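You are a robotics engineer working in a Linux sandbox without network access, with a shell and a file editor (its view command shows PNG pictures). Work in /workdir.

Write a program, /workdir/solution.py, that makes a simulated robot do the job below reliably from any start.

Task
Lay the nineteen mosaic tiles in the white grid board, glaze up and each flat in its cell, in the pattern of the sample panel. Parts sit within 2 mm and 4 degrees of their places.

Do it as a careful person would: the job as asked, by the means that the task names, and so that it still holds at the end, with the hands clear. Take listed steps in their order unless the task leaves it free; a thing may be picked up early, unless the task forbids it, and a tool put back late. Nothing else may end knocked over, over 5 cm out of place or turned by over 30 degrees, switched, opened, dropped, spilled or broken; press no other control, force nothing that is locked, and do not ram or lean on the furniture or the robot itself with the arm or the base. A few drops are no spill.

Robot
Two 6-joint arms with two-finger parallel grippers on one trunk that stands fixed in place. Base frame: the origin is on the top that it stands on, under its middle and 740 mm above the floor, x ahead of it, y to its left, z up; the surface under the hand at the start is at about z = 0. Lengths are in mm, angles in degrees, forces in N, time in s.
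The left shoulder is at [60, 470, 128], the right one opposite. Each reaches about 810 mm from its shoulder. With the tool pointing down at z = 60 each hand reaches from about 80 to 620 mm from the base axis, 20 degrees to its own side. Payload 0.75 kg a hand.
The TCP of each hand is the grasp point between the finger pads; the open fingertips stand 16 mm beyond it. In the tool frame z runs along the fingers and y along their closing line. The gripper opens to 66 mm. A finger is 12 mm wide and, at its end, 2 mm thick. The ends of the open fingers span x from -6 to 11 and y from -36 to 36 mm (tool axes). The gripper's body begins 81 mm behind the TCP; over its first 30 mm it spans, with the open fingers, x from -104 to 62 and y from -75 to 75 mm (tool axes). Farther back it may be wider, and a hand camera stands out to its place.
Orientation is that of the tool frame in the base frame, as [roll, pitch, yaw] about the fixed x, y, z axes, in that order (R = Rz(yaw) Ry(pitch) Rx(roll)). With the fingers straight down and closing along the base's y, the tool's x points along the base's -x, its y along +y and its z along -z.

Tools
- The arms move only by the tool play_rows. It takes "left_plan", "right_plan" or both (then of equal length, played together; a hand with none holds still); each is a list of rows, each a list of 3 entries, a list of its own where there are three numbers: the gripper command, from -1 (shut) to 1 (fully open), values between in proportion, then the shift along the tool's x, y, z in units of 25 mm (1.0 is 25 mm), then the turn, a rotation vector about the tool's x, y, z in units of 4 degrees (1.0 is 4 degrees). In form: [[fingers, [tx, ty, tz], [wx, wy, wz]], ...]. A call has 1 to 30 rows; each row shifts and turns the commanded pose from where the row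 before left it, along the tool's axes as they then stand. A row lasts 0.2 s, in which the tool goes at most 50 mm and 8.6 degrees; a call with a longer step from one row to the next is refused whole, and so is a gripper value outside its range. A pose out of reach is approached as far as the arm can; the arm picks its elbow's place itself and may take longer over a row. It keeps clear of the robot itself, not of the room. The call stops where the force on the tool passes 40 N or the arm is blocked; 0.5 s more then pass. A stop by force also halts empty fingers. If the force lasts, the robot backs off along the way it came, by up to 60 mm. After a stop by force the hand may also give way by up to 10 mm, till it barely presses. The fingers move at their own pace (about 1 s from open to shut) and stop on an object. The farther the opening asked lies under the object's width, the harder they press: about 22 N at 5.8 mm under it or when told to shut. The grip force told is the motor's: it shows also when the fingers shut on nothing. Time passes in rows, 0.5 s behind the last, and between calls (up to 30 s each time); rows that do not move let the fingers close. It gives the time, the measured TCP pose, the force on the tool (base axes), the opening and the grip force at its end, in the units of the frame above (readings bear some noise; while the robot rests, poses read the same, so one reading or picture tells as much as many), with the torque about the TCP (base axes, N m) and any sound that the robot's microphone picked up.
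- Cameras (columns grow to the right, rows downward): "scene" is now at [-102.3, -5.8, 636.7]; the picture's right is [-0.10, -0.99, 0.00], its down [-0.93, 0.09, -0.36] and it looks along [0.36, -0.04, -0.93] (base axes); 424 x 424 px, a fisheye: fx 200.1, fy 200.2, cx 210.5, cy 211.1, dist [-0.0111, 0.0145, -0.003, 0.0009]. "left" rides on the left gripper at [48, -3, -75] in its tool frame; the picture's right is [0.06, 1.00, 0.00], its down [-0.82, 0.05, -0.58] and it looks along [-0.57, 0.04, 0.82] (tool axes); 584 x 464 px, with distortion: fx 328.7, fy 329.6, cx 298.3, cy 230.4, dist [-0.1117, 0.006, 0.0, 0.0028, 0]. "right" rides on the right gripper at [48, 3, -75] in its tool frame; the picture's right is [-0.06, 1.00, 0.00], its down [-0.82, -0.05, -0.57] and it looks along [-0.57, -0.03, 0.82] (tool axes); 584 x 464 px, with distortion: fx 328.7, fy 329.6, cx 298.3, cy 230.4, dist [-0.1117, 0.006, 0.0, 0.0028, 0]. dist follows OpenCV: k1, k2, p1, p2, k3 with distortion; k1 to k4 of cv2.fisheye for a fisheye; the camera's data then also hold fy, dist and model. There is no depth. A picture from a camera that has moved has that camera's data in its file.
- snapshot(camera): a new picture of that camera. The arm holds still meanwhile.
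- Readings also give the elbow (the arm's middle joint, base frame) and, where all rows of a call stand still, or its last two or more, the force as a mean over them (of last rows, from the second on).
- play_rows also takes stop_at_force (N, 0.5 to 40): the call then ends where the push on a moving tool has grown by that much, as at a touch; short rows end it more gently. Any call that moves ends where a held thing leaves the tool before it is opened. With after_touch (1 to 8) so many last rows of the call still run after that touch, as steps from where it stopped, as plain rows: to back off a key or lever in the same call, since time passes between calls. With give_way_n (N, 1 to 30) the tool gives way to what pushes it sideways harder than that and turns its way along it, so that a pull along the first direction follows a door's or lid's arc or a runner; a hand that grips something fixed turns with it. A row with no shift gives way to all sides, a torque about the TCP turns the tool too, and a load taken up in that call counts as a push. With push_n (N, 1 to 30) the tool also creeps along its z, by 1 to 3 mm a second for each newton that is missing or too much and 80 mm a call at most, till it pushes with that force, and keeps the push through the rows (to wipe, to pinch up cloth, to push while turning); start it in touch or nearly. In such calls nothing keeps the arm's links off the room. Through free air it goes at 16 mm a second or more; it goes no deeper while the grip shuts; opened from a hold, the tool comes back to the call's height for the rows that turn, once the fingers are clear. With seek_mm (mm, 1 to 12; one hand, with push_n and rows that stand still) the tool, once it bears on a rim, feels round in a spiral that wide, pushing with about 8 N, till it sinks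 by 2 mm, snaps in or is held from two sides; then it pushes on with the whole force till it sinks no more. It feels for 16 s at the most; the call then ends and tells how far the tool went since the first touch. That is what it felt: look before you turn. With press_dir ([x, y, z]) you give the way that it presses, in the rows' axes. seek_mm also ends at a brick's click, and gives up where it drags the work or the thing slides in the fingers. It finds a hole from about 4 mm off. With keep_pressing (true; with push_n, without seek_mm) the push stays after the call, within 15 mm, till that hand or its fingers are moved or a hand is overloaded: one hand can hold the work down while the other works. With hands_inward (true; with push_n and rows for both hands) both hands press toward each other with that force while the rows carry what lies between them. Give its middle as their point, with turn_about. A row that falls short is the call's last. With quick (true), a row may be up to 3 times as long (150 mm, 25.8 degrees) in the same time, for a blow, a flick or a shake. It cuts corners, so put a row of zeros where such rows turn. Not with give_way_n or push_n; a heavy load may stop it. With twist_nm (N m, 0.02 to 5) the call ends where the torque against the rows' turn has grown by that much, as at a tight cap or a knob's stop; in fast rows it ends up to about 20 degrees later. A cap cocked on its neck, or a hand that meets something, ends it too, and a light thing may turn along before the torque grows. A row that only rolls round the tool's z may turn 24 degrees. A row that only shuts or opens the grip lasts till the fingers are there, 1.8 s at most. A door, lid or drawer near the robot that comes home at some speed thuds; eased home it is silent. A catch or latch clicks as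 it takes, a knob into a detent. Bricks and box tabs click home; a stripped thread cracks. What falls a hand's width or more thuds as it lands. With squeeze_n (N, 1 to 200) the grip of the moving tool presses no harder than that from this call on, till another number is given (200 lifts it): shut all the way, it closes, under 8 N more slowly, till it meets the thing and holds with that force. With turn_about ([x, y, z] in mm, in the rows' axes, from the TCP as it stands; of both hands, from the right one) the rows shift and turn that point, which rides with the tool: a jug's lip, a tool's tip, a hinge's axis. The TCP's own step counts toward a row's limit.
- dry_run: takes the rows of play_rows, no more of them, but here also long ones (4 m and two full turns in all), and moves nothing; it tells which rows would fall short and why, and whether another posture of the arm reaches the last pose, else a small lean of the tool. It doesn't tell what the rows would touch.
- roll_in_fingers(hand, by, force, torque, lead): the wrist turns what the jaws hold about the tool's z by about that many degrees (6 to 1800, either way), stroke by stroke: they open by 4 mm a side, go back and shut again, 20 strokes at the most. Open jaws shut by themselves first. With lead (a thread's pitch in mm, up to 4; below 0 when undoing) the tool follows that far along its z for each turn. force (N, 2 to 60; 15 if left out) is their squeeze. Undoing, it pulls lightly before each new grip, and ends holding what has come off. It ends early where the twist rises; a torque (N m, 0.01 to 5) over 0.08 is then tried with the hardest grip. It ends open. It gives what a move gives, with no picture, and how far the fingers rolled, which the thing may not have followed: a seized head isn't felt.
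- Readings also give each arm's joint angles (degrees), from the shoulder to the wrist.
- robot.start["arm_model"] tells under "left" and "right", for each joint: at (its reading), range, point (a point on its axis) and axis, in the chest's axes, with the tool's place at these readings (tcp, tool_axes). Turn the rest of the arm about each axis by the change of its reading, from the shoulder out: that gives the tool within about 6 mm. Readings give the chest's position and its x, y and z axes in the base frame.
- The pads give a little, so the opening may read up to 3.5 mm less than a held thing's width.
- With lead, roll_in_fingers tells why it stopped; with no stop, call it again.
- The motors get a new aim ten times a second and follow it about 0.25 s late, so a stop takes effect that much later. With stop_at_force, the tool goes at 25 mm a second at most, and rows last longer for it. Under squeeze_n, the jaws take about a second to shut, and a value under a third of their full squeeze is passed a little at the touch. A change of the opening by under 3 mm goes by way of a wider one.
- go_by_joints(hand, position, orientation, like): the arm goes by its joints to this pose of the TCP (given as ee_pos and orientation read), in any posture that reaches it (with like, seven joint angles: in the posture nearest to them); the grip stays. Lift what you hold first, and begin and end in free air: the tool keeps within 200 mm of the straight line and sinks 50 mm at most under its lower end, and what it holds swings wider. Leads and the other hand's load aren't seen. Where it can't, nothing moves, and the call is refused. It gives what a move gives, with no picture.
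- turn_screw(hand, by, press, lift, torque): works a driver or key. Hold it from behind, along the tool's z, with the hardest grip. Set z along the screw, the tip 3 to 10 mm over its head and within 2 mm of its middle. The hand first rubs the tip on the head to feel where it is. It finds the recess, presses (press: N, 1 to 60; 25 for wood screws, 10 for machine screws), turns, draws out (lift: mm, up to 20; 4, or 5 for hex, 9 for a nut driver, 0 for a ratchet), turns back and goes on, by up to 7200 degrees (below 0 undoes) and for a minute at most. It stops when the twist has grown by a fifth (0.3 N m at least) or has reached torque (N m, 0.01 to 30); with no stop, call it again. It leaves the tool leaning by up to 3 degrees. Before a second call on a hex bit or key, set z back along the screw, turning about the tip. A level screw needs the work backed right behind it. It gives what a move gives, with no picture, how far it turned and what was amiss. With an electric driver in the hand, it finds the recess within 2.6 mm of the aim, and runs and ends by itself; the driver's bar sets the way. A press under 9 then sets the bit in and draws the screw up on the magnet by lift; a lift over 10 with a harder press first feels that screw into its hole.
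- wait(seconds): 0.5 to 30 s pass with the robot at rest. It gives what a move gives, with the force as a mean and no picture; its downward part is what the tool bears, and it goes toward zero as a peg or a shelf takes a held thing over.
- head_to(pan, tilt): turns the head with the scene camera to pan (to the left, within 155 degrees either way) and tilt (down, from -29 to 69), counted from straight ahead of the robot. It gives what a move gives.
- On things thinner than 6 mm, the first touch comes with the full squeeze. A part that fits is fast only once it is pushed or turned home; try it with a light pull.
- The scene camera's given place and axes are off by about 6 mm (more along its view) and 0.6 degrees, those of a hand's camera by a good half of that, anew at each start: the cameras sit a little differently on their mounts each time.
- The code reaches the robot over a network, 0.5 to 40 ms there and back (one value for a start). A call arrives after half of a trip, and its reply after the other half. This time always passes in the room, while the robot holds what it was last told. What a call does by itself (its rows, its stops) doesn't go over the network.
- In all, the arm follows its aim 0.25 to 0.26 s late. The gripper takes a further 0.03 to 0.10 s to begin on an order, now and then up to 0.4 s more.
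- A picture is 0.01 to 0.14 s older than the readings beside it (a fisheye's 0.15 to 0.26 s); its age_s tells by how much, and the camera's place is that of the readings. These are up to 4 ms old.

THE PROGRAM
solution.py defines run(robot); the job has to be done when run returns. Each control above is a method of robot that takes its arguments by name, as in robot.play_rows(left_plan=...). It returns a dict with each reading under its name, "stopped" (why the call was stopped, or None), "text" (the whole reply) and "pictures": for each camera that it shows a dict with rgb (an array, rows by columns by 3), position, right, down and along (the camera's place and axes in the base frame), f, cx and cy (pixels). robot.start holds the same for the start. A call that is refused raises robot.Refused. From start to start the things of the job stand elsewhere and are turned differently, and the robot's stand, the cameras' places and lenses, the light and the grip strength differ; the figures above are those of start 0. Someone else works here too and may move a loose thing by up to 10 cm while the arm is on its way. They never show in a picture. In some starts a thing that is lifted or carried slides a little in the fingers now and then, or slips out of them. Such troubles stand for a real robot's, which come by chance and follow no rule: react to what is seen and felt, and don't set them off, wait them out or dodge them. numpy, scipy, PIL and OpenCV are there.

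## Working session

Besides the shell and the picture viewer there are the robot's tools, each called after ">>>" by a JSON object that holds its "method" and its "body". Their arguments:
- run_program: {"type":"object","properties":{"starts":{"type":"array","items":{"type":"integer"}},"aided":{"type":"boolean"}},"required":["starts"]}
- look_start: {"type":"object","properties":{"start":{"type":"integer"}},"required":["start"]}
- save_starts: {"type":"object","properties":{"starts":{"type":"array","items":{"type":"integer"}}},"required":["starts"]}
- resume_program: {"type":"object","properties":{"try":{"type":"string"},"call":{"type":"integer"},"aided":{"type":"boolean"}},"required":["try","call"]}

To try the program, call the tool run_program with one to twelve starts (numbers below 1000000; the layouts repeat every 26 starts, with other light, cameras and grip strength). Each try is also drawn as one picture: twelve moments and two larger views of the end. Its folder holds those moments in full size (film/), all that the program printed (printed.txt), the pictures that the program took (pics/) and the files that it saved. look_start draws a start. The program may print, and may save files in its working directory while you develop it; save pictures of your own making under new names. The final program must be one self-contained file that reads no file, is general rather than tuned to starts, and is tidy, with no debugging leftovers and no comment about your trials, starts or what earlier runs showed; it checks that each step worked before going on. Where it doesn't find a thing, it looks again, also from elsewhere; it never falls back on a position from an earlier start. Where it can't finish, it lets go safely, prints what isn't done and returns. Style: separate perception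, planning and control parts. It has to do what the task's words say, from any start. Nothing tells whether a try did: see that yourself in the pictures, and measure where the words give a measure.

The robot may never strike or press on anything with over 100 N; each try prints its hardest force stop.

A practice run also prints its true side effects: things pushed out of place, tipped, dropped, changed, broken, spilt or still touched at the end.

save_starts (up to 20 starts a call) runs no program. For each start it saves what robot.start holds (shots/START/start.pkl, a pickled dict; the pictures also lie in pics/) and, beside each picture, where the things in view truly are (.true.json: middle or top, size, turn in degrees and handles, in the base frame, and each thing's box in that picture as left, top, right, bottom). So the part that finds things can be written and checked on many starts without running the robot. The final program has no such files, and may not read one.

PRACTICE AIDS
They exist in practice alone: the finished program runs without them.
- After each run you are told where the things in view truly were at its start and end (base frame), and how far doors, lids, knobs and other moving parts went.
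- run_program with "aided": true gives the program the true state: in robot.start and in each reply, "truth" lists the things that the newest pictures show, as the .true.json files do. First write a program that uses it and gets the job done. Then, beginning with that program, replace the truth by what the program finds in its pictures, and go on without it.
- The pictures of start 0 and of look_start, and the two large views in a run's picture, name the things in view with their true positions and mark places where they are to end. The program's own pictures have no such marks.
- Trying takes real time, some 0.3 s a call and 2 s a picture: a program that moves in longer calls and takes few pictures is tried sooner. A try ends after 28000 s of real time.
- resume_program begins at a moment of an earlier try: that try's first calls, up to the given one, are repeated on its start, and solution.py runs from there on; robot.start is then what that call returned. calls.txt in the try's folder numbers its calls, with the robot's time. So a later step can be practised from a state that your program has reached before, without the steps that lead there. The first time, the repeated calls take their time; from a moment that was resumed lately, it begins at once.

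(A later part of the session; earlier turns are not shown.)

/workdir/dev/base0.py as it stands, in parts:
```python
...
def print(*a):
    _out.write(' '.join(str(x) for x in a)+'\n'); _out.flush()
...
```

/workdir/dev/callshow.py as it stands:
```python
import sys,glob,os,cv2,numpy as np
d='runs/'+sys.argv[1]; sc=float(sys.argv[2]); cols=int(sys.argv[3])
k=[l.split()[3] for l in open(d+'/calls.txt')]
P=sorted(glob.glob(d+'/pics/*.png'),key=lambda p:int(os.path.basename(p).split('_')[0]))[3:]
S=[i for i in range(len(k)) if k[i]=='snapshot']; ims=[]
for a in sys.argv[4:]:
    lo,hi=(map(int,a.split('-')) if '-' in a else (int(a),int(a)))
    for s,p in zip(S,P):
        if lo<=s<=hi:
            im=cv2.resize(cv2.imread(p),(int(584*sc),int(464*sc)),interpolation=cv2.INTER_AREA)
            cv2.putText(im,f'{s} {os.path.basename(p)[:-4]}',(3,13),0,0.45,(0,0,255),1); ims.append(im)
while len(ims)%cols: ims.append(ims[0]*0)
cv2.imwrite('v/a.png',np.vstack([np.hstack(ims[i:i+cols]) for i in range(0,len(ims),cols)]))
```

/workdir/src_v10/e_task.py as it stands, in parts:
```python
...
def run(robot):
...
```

View /workdir/v/a.png

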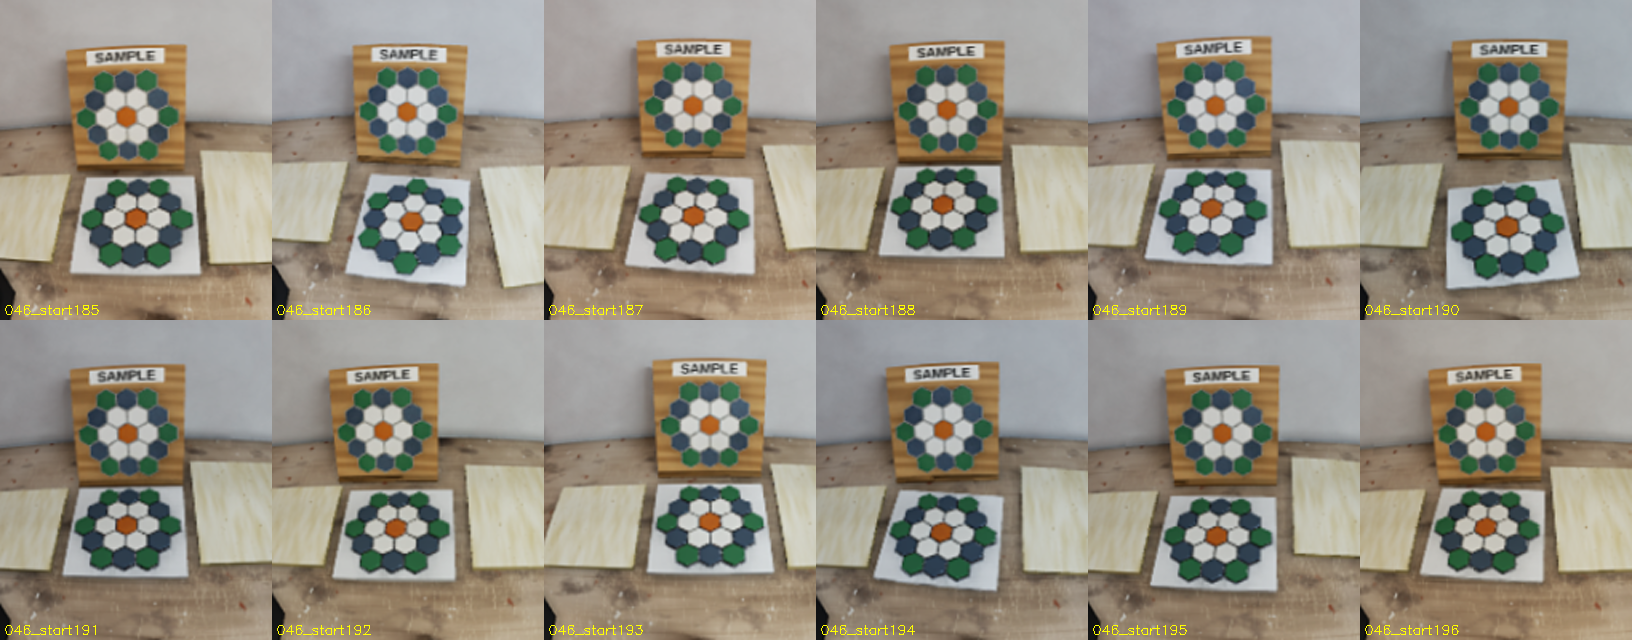

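```bash
cd /workdir && cat > /tmp/m2.py <<'E'
import sys,itertools,numpy as np
F=np.array([[np.cos(a),np.sin(a)] for a in np.radians(np.arange(6)*60)])
C=np.array([a*F[0]+b*F[1] for a in range(-2,3) for b in range(-2,3) if abs(a+b)<=2])*55.2
for line in sys.stdin:
    n,b,*T=[np.array(p.split(),float) for p in line.split(';')]
    T=np.array(T); best=(9e9,)
    for d in itertools.product(np.linspace(-.5,.5,11),repeat=3):
        p=b+d; a=np.radians(p[2]); R=np.array([[np.cos(a),-np.sin(a)],[np.sin(a),np.cos(a)]])
        D=np.linalg.norm(T[:,None,:2]-(C@R.T+p[:2]),axis=2).min(1)
        best=min(best,((D**2).sum(),D.max(),tuple(np.round(p,1))))
    print(int(n[0]),'board within its rounding',best[2],'max off %.1f mm'%best[1], 'mean tile turn rel. to stated board %.2f'%np.mean((T[:,2]-b[2]+30)%60-30))
E
python3 /tmp/m2.py <<'E'
185;303 81 91;303 -30 31;350 165 -90;398 138 -89;399 82 31;351 54 91;350 110 31;207 80 31;208 24 -90;304 27 -29;303 81 -30;303 136 151;206 135 -89;352 -1 90;255 53 150;254 108 -149
187;321 36 -93;314 -74 -94;373 116 147;229 96 -154;417 30 -33;370 61 -33;275 66 -153;268 -44 -154;413 -25 87;317 -19 -33;321 36 -153;272 11 -94;420 84 147;364 -50 -153;368 5 -153;325 91 -33
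173;257 111 4;209 10 5;336 165 -176;304 210 -115;344 69 -175;281 160 -115;289 65 -116;264 15 65;320 19 -55;226 157 124;258 111 -116;312 115 64;367 119 -115;178 56 65;234 61 64;202 106 -116
177;322 20 -87;231 -41 153;366 106 -27;316 130 154;418 26 -147;368 50 33;372 -5 34;227 14 154;223 69 -146;320 75 -147;323 20 -147;272 45 -87;421 -30 -26;280 -66 -146;325 -35 -26;276 -10 -26
E
ls runs/046_start186 runs/046_start186/film | head -30; sed -n 1330,1560p solution.py
```

```text
185 board within its rounding (np.float64(302.8), np.float64(81.1), np.float64(90.7)) max off 1.3 mm mean tile turn rel. to stated board -0.33
187 board within its rounding (np.float64(321.1), np.float64(35.8), np.float64(-93.5)) max off 1.1 mm mean tile turn rel. to stated board -0.27
173 board within its rounding (np.float64(257.2), np.float64(110.5), np.float64(4.5)) max off 1.1 mm mean tile turn rel. to stated board 0.53
177 board within its rounding (np.float64(322.4), np.float64(19.9), np.float64(-86.6)) max off 1.1 mm mean tile turn rel. to stated board 0.53
runs/046_start186:
calls.txt
film
film.png
pics
printed.txt
solution.py

runs/046_start186/film:
00_0s.png
01_51s.png
02_79s.png
03_135s.png
04_200s.png
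05_249s.png
06_347s.png
07_438s.png
08_616s.png
09_853s.png
10_947s.png
11_1085s.png
        self.errors = np.zeros(9)
        self.cast = np.ones(3)
        self.aim = self.reading
        self.opening = self.FULL_OPENING
        self.trim = np.zeros((2, 6))
        self.heading = np.zeros(6)

    def take(self, reply):
        rotation = Rotation.from_euler("xyz", reply[self.side + "_orientation"], degrees=True)
        self.reading = pose(reply[self.side + "_ee_pos"], rotation.as_matrix())
        self.width = reply[self.side + "_gripper_width"]

    @property
    def q(self):
        """The joint angles as read."""
        return self.kin.joints(self.reading)

    @property
    def tool(self):
        return self.kin.forward(self.q + self.kin.error(self.q, self.errors))

    def joints_for(self, tool):
        q = self.kin.joints(tool)
        return q - self.kin.error(q - self.errors[:6], self.errors)

    def look(self):
        view = View(self.robot.snapshot(camera=self.side)["pictures"][self.side], self.cast)
        view.camera = self.tool @ self.mount
        hide_fingers(view, self.tool, self.width)
        return view

    def lead(self, q):
        """How far each joint's aim must lie from q to get there, going the way it is heading."""
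        upper, forearm, hand = self.kin.levers(q)
        load = upper + 0.65 * forearm + 0.25 * hand
        sag = np.array([0, 3.45 * load + 0.06, 2.3 * forearm - 0.27, 0, 1.3 * hand + 0.05, 0])
        friction = np.array([0.21, 1.82 * abs(load) + 0.465, 0.45, 0.14, 0.24, 0.14])
        trim = self.trim.mean(0) + self.heading * (self.trim[1] - self.trim[0]) / 2
        return (self.heading * friction - sag) * DEG + trim

    def anchor(self, aim):
        """Goes by the joints to a pose in free air, after which the commanded pose is known for sure."""
        angles = Rotation.from_matrix(aim[:3, :3]).as_euler("xyz", degrees=True)
        try:
            self.take(self.robot.go_by_joints(hand=self.side, position=aim[:3, 3].tolist(), orientation=angles.tolist()))
            self.aim = aim
        except self.robot.Refused:
            self.aim = self.kin.forward(self.q + self.lead(self.q))

    def fold(self, aim):
        """Goes to a pose from whatever posture the arm is found in. A stretched elbow could give way
        to the wrong side, so it is bent first, by pitching the hand till the wrist is at its limit."""
        for _ in range(4):
            q, self.aim = self.q, self.reading
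            if q[2] < self.kin.LOW[2]:
                bend = 45 * DEG - q[2]
                change = np.array([0, -bend / 2, bend, 0, 124 * DEG - q[4], 0])
                self.send(self.rows([self.kin.forward(q + change * k / 8) for k in range(1, 9)]))
            self.anchor(aim)
            if np.linalg.norm(difference(aim, self.reading)[:3]) < 30:
                return
        raise Setback(f"the {self.side} arm doesn't get to its place of rest")

    def send(self, rows):
        """Plays rows; returns what has kept them from being played to their end, or None."""
        try:
            reply = self.robot.play_rows(**{self.side + "_plan": rows})
        except self.robot.Refused as refusal:
            return f"refused ({refusal})"
        self.take(reply)
        return reply["stopped"] or ("out of reach" if "out of reach" in reply["text"] else None)

    def rows(self, aims):
        """The rows that take the commanded pose through these aims."""
        rows, fingers = [], 2 * self.opening / self.FULL_OPENING - 1
        for aim in aims:
            origin, step = self.aim, inverse(self.aim) @ aim
            vector = np.r_[step[:3, 3], rotation_vector(step)]
            parts = int(max(np.linalg.norm(vector[:3]) / 48, np.linalg.norm(vector[3:]) / (8.4 * DEG))) + 1
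            for k in range(1, parts + 1):
                step = inverse(self.aim) @ origin @ motion(vector * k / parts)
                rows.append([fingers, (step[:3, 3] / 25).tolist(), (rotation_vector(step) / (4 * DEG)).tolist()])
                self.aim = origin @ motion(vector * k / parts)
        return rows

    def play(self, aims):
        rows = self.rows(aims)
        for k in range(0, len(rows), 30):
            trouble = self.send(rows[k:k + 30])
            if trouble:
                self.resync()
                raise Setback(f"the {self.side} arm was stopped: {trouble}")
        if np.abs(self.kin.joints(self.aim) - self.q - self.lead(self.q)).max() > 4 * DEG:
            self.resync()
            raise Setback(f"the {self.side} arm fell short of its aim")

    def resync(self):
        """After a stop the commanded pose is unknown: rises a little if low, and sets it anew."""
        fingers = 2 * self.opening / self.FULL_OPENING - 1
        rise = np.clip(CARRY_HEIGHT - apply(self.tool, FINGERTIP)[2], 0, 45)
        row = [fingers, (self.reading[2, :3] * rise / 3 / 25).tolist(), [0, 0, 0]]
        self.send([row] * 3)
        self.heading, self.trim = np.zeros(6), np.zeros((2, 6))
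        self.anchor(self.kin.forward(self.q + self.lead(self.q)))

    def follow(self, poses):
        """Goes through the poses, one a row."""
        start = q = self.q
        aims = []
        for tool in poses:
            following = self.joints_for(tool)
            self.heading = np.where(abs(following - q) > 0.04 * DEG, np.sign(following - q), self.heading)
            q = following
            aims.append(self.kin.forward(q + self.lead(q)))
        self.play(aims + aims[-1:])

    def glide(self, target, step=8.0):
        """Goes to a nearby pose in a straight line."""
        start = self.tool
        way = difference(target, start)
        count = int(max(np.linalg.norm(way[:3]) / step, np.linalg.norm(way[3:]) / (3 * DEG))) + 1
        self.follow([pose(start[:3, 3] + t * way[:3], motion(t * way)[:3, :3] @ start[:3, :3])
                     for t in np.arange(1, count + 1) / count])

    def settle(self, target, point, tolerance, tries=8):
        """Corrects the pose of a point of the tool with the joints that disturb it least.
        The tolerance is for level offset, height, tilt and yaw."""
        tolerance = np.array(tolerance)[[0, 0, 1, 2, 2, 3]]

        def size(error):
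            return max(np.hypot(*error[:2]), abs(error[2]), np.hypot(*error[3:5]), abs(error[5]))

        for attempt in range(tries + 1):
            error = difference(target @ point, self.tool @ point) / tolerance
            if size(error) <= 1 or attempt == tries:
                return
            q = self.q
            effect = self.kin.jacobian(self.kin.joints(self.tool), point) / tolerance[:, None]
            best, step = np.inf, None
            for joints in self.JOINT_SETS:
                columns = effect[:, joints]
                change = np.linalg.lstsq(columns, error, rcond=None)[0]
                left = error - columns @ change
                cost = 2 * left @ left + 20 * (size(left) > 0.9) + np.sum((columns * self.JITTER[joints]) ** 2)
                if cost < best:
                    best, step = cost, np.zeros(6)
                    step[joints] = change
            step *= min(1, 4 * DEG / (abs(step).max() + 1e-9))
            self.heading = np.sign(step)
            self.play([self.kin.forward(q + step + self.lead(q + step))])
            self.learn(q)

    def learn(self, start):
        """Adjusts the leads of the joints that were just driven to what they showed."""
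        miss = self.kin.joints(self.aim) - self.q - self.lead(self.q)
        moved = (self.q - start) * self.heading > 0.05 * DEG
        for j in np.flatnonzero(self.heading):
            if moved[j] or miss[j] * self.heading[j] > 0:
                way = int(self.heading[j] > 0)
                self.trim[way, j] += 0.4 * miss[j]
                self.trim[1 - way, j] += 0.2 * miss[j]
        self.trim = np.clip(self.trim, -0.8 * DEG, 0.8 * DEG)

    def open_to(self, opening):
        self.opening = opening
        self.play([self.aim])

    @property
    def holds_tile(self):
        return self.opening == 0 and 2 * TILE_RADIUS - 6 < self.width < 2 * TILE_RADIUS + 2.5


# ======================================================================
# The job
# ======================================================================

RELEASE_GAP = 7.0                 # a tile is let go just over the ribs, which guide it in
RELEASE_OPENING = 2 * TILE_RADIUS + 4.5
FOOT_RADIUS = 105.0
DISTRUST = 4                      # failed grips after which a tile may be no tile
PATIENCE = 45                     # steps without progress after which the job is given up
HEAD_POSES = ((0, 55), (12, 46), (-12, 64))
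WORK_AREA = np.array([[70, -705, -100], [745, 705, 100]])


@dataclass
class Load:
    tile: Tile                    # as it lay
    grip: Grip
    tool: np.ndarray              # the tool's pose when it was picked up
    held: np.ndarray              # the tile's pose in the tool's frame


class Job:
    def __init__(self, robot):
        self.robot = robot
        self.arms = {side: Arm(robot, side) for side in SIDES}
        self.active = None
        self.planner = self.board = self.pattern = None
        self.scene_fix = None     # leads from where the scene camera shows the board to where it is
        self.tiles = []           # loose tiles
        self.phantoms = []        # tiles that showed from afar but not from close by
        self.laid = {}            # cell -> colour
        self.unchecked = set()    # cells yet to be seen with their tile lying flat, or, if open, empty
        self.unfound = Counter()  # colours that the last search didn't find
        self.load = None
        self.troubles = 0         # steps since the last progress
        self.last_setback = Setback("no progress is made")

    # ---------------------------------------------------------------- moving about

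    def rest_pose(self, arm):
        x, y, _ = arm.kin.shoulder
        return tool_down((x + 190, y + np.sign(y) * 20, 270), 0)

    def rise(self, arm):
        if apply(arm.tool, FINGERTIP)[2] < CARRY_HEIGHT - 6:
            arm.glide(lifted(arm.tool))

    def travel(self, arm, target):
        self.rise(arm)
        poses = self.planner.route(arm.side, arm.tool, target)
        if poses is None:
            raise Setback(f"no clear way for the {arm.side} arm")
        arm.follow(poses)

    def use(self, side):
        """The arm of that side, with the other one out of its way; None puts both at rest."""
        if self.active not in (None, side):
            arm = self.arms[self.active]
            self.travel(arm, self.rest_pose(arm))
```

```bash
cd /workdir && python3 - <<'E'
for d in ('046_start186',):
    L=[l.split() for l in open(f'runs/{d}/calls.txt')]
    for i,l in enumerate(L):
        if l[3]=='go_by_joints' and i>3: print(i,[ (x[3][:4],x[1]) for x in L[i-4:i+3]])
E
rm -f v/a.png; python3 - <<'E'
import subprocess,cv2,numpy as np
rows=[]
for d,r in (('046_start191','436-453'),('046_start191','477-494'),('046_start191','536-553'),('046_start196','475-492')):
    subprocess.run(['python3','dev/callshow.py',d,'0.33','6',r]); im=cv2.imread('v/a.png'); rows.append(im[:153])
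cv2.imwrite('v/a.png',np.vstack(rows))
E
```

```text
20 [('play', '42.7'), ('snap', '42.7'), ('play', '50.8'), ('play', '52.7'), ('go_b', '53.4'), ('play', '58.0'), ('snap', '58.0')]
37 [('play', '94.1'), ('snap', '94.1'), ('play', '102.6'), ('play', '105.3'), ('go_b', '106.1'), ('head', '107.1'), ('snap', '107.1')]
47 [('snap', '115.0'), ('play', '119.2'), ('snap', '119.3'), ('play', '126.5'), ('go_b', '127.2'), ('play', '130.7'), ('snap', '130.7')]
69 [('snap', '160.5'), ('play', '163.7'), ('snap', '163.7'), ('play', '170.3'), ('go_b', '171.0'), ('play', '174.9'), ('snap', '174.9')]
146 [('snap', '270.3'), ('play', '272.6'), ('snap', '272.6'), ('play', '277.2'), ('go_b', '278.0'), ('play', '282.5'), ('snap', '282.5')]
165 [('play', '301.0'), ('play', '302.1'), ('play', '308.7'), ('play', '311.8'), ('go_b', '312.5'), ('play', '317.3'), ('snap', '317.3')]
222 [('snap', '386.2'), ('play', '388.5'), ('snap', '388.5'), ('play', '393.6'), ('go_b', '394.3'), ('play', '398.0'), ('snap', '398.0')]
248 [('play', '422.7'), ('play', '424.0'), ('play', '430.6'), ('play', '432.3'), ('go_b', '433.0'), ('play', '437.9'), ('snap', '437.9')]
254 [('snap', '437.9'), ('play', '440.3'), ('snap', '440.3'), ('play', '445.5'), ('go_b', '446.3'), ('play', '451.4'), ('snap', '451.4')]
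274 [('play', '470.9'), ('play', '472.2'), ('play', '478.7'), ('play', '480.7'), ('go_b', '481.4'), ('play', '486.9'), ('snap', '486.9')]
305 [('snap', '518.7'), ('play', '521.0'), ('snap', '521.0'), ('play', '526.5'), ('go_b', '527.3'), ('play', '533.0'), ('snap', '533.0')]
327 [('play', '555.9'), ('play', '557.3'), ('play', '563.8'), ('play', '565.3'), ('go_b', '566.0'), ('play', '571.4'), ('snap', '571.4')]
358 [('snap', '602.5'), ('play', '604.9'), ('snap', '604.9'), ('play', '610.8'), ('go_b', '611.5'), ('play', '616.0'), ('snap', '616.0')]
414 [('snap', '697.2'), ('play', '699.6'), ('snap', '699.6'), ('play', '707.0'), ('go_b', '707.7'), ('play', '711.0'), ('snap', '711.0')]
441 [('snap', '733.3'), ('play', '735.7'), ('snap', '735.7'), ('play', '742.2'), ('go_b', '743.0'), ('play', '746.5'), ('snap', '746.5')]
485 [('play', '793.4'), ('play', '794.2'), ('play', '794.9'), ('play', '796.0'), ('go_b', '796.7'), ('play', '798.1'), ('play', '799.0')]
489 [('go_b', '796.7'), ('play', '798.1'), ('play', '799.0'), ('play', '805.9'), ('go_b', '806.6'), ('play', '809.0'), ('snap', '809.0')]
523 [('snap', '843.4'), ('play', '846.1'), ('snap', '846.1'), ('play', '853.4'), ('go_b', '854.1'), ('play', '859.9'), ('snap', '859.9')]
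609 [('snap', '977.7'), ('play', '980.2'), ('snap', '980.2'), ('play', '987.3'), ('go_b', '988.0'), ('play', '993.2'), ('snap', '993.2')]
675 [('snap', '1075.1'), ('play', '1077.6'), ('snap', '1077.6'), ('play', '1083.8'), ('go_b', '1084.6')]
```

View /workdir/v/a.png

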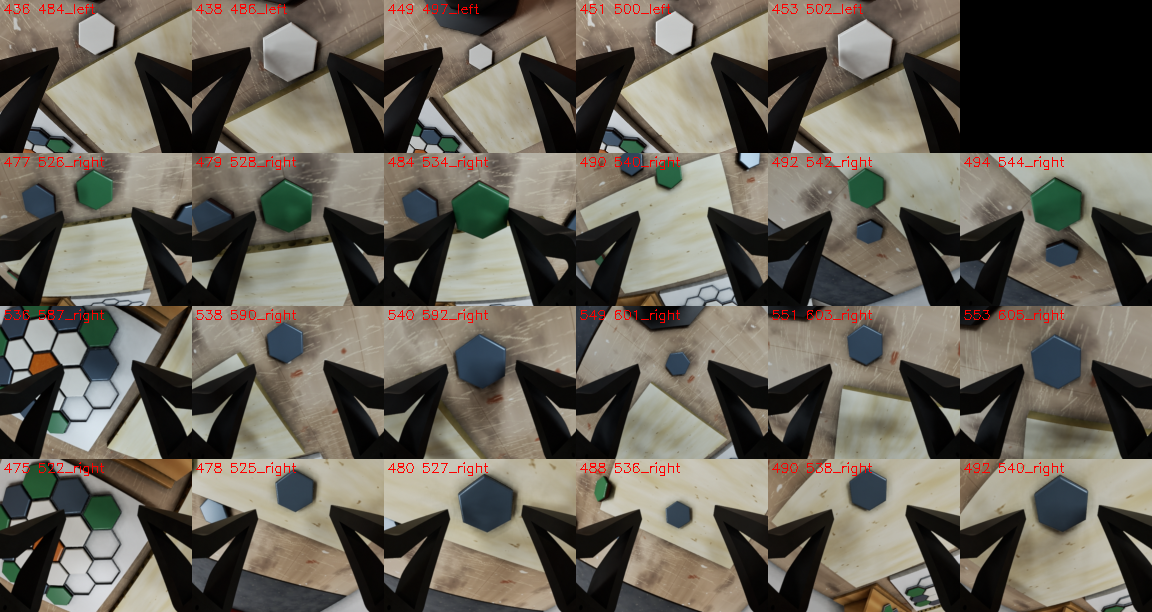

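```bash
cd /workdir && rm -f v/a.png; sed -n 478,492p runs/046_start186/calls.txt | tr '\n' ';'; python3 dev/callshow.py 046_start186 0.5 4 476-496; sed -n '/def pick(self/,/def see_load/p' src/e_task.py
```

```text
478 790.5 s play_rows;479 791.2 s play_rows;480 792.0 s play_rows;481 792.7 s play_rows;482 793.4 s play_rows;483 794.2 s play_rows;484 794.9 s play_rows;485 796.0 s play_rows;486 796.7 s go_by_joints;487 798.1 s play_rows;488 799.0 s play_rows;489 805.9 s play_rows;490 806.6 s go_by_joints;491 809.0 s play_rows;492 809.0 s snapshot;    def pick(self, arm, move):
        """Grips a tile, and draws one that lies against the arm's foot away from it."""
        tile, hold, tips = move.tile, move.grip.tool, pose(FINGERTIP)
        self.approach(arm, tile, move.grip)
        if tile.setbacks or len(tile.clutter):
            arm.open_to(NARROW_OPENING)
            arm.settle(tile.frame @ shift(z=GRIP_DEPTH + 7) @ hold, tips, (1.0, 1.5, 2 * DEG, 2 * DEG), 4)
        target = tile.frame @ hold
        arm.glide(tile.frame @ shift(z=3.5) @ hold, 6)
        trace('down', apply(inverse(tile.frame) @ arm.tool, FINGERTIP) - apply(hold, FINGERTIP))
        if apply(inverse(tile.frame) @ arm.tool, FINGERTIP)[2] < 1.5:
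            arm.settle(target, tips, (1.8, 1.2, 2.2 * DEG, 2.5 * DEG), 7)
        miss = difference(arm.tool @ tips, target @ tips)
        if abs(miss[:3] @ tile.frame[:3, 2]) > 0.43 * move.grip.depth or np.linalg.norm(miss[:3]) > 4.5:
            raise Setback("the fingers don't get down beside a tile")
        arm.open_to(0)
        if not arm.holds_tile:
            arm.open_to(arm.FULL_OPENING)
            raise Setback("the fingers didn't close on a tile")
        self.tiles.remove(tile)
        self.load = Load(tile, move.grip, arm.tool, move.grip.held)
        from_foot = (tile.place - arm.kin.shoulder) * [1, 1, 0]
        if np.linalg.norm(from_foot) < FOOT_RADIUS + 40:
            arm.glide(pose(4 * unit(from_foot) + 2 * UP) @ arm.tool)

    def see_load(self, arm, fresh=False):
```

View /workdir/v/a.png

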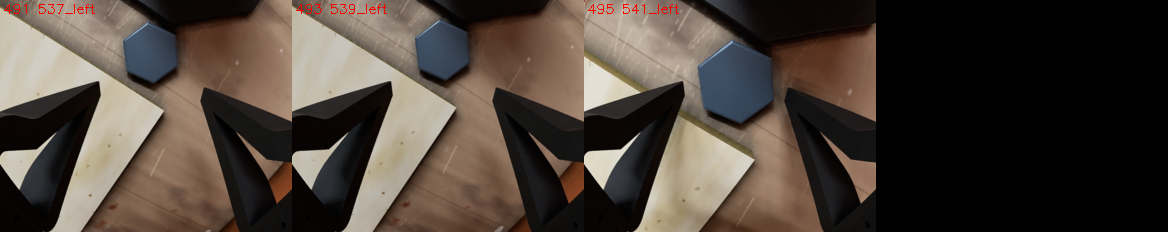

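```bash
cd /workdir && cmp solution.py runs/046_start196/solution.py && cmp solution.py runs/045_start173/solution.py && echo same; grep -nE "open\(|imwrite|imread|pickle|truth|np\.(load|save)|sleep|TODO|debug" solution.py; grep -n "print(" solution.py; grep -niE "#.*(trial|start [0-9]|earlier|run [0-9])" solution.py; grep -n "^import\|^from" solution.py
```

```text
same
2112:                print(f"While clearing the hands: {setback}.")
2116:            print(f"Not done: {len(CELLS) - len(self.laid)} tiles aren't laid, {len(self.laid) - len(self.done)} aren't checked.")
2118:            print(f"All {len(CELLS)} tiles lie flat in their cells.")
2126:        print(f"Gave up: {setback}.")
8:import itertools
9:from collections import Counter
10:from dataclasses import dataclass, field, replace
11:from functools import cached_property
13:import cv2
14:import numpy as np
15:from scipy.optimize import least_squares
16:from scipy.spatial.distance import cdist
17:from scipy.spatial.transform import Rotation
```

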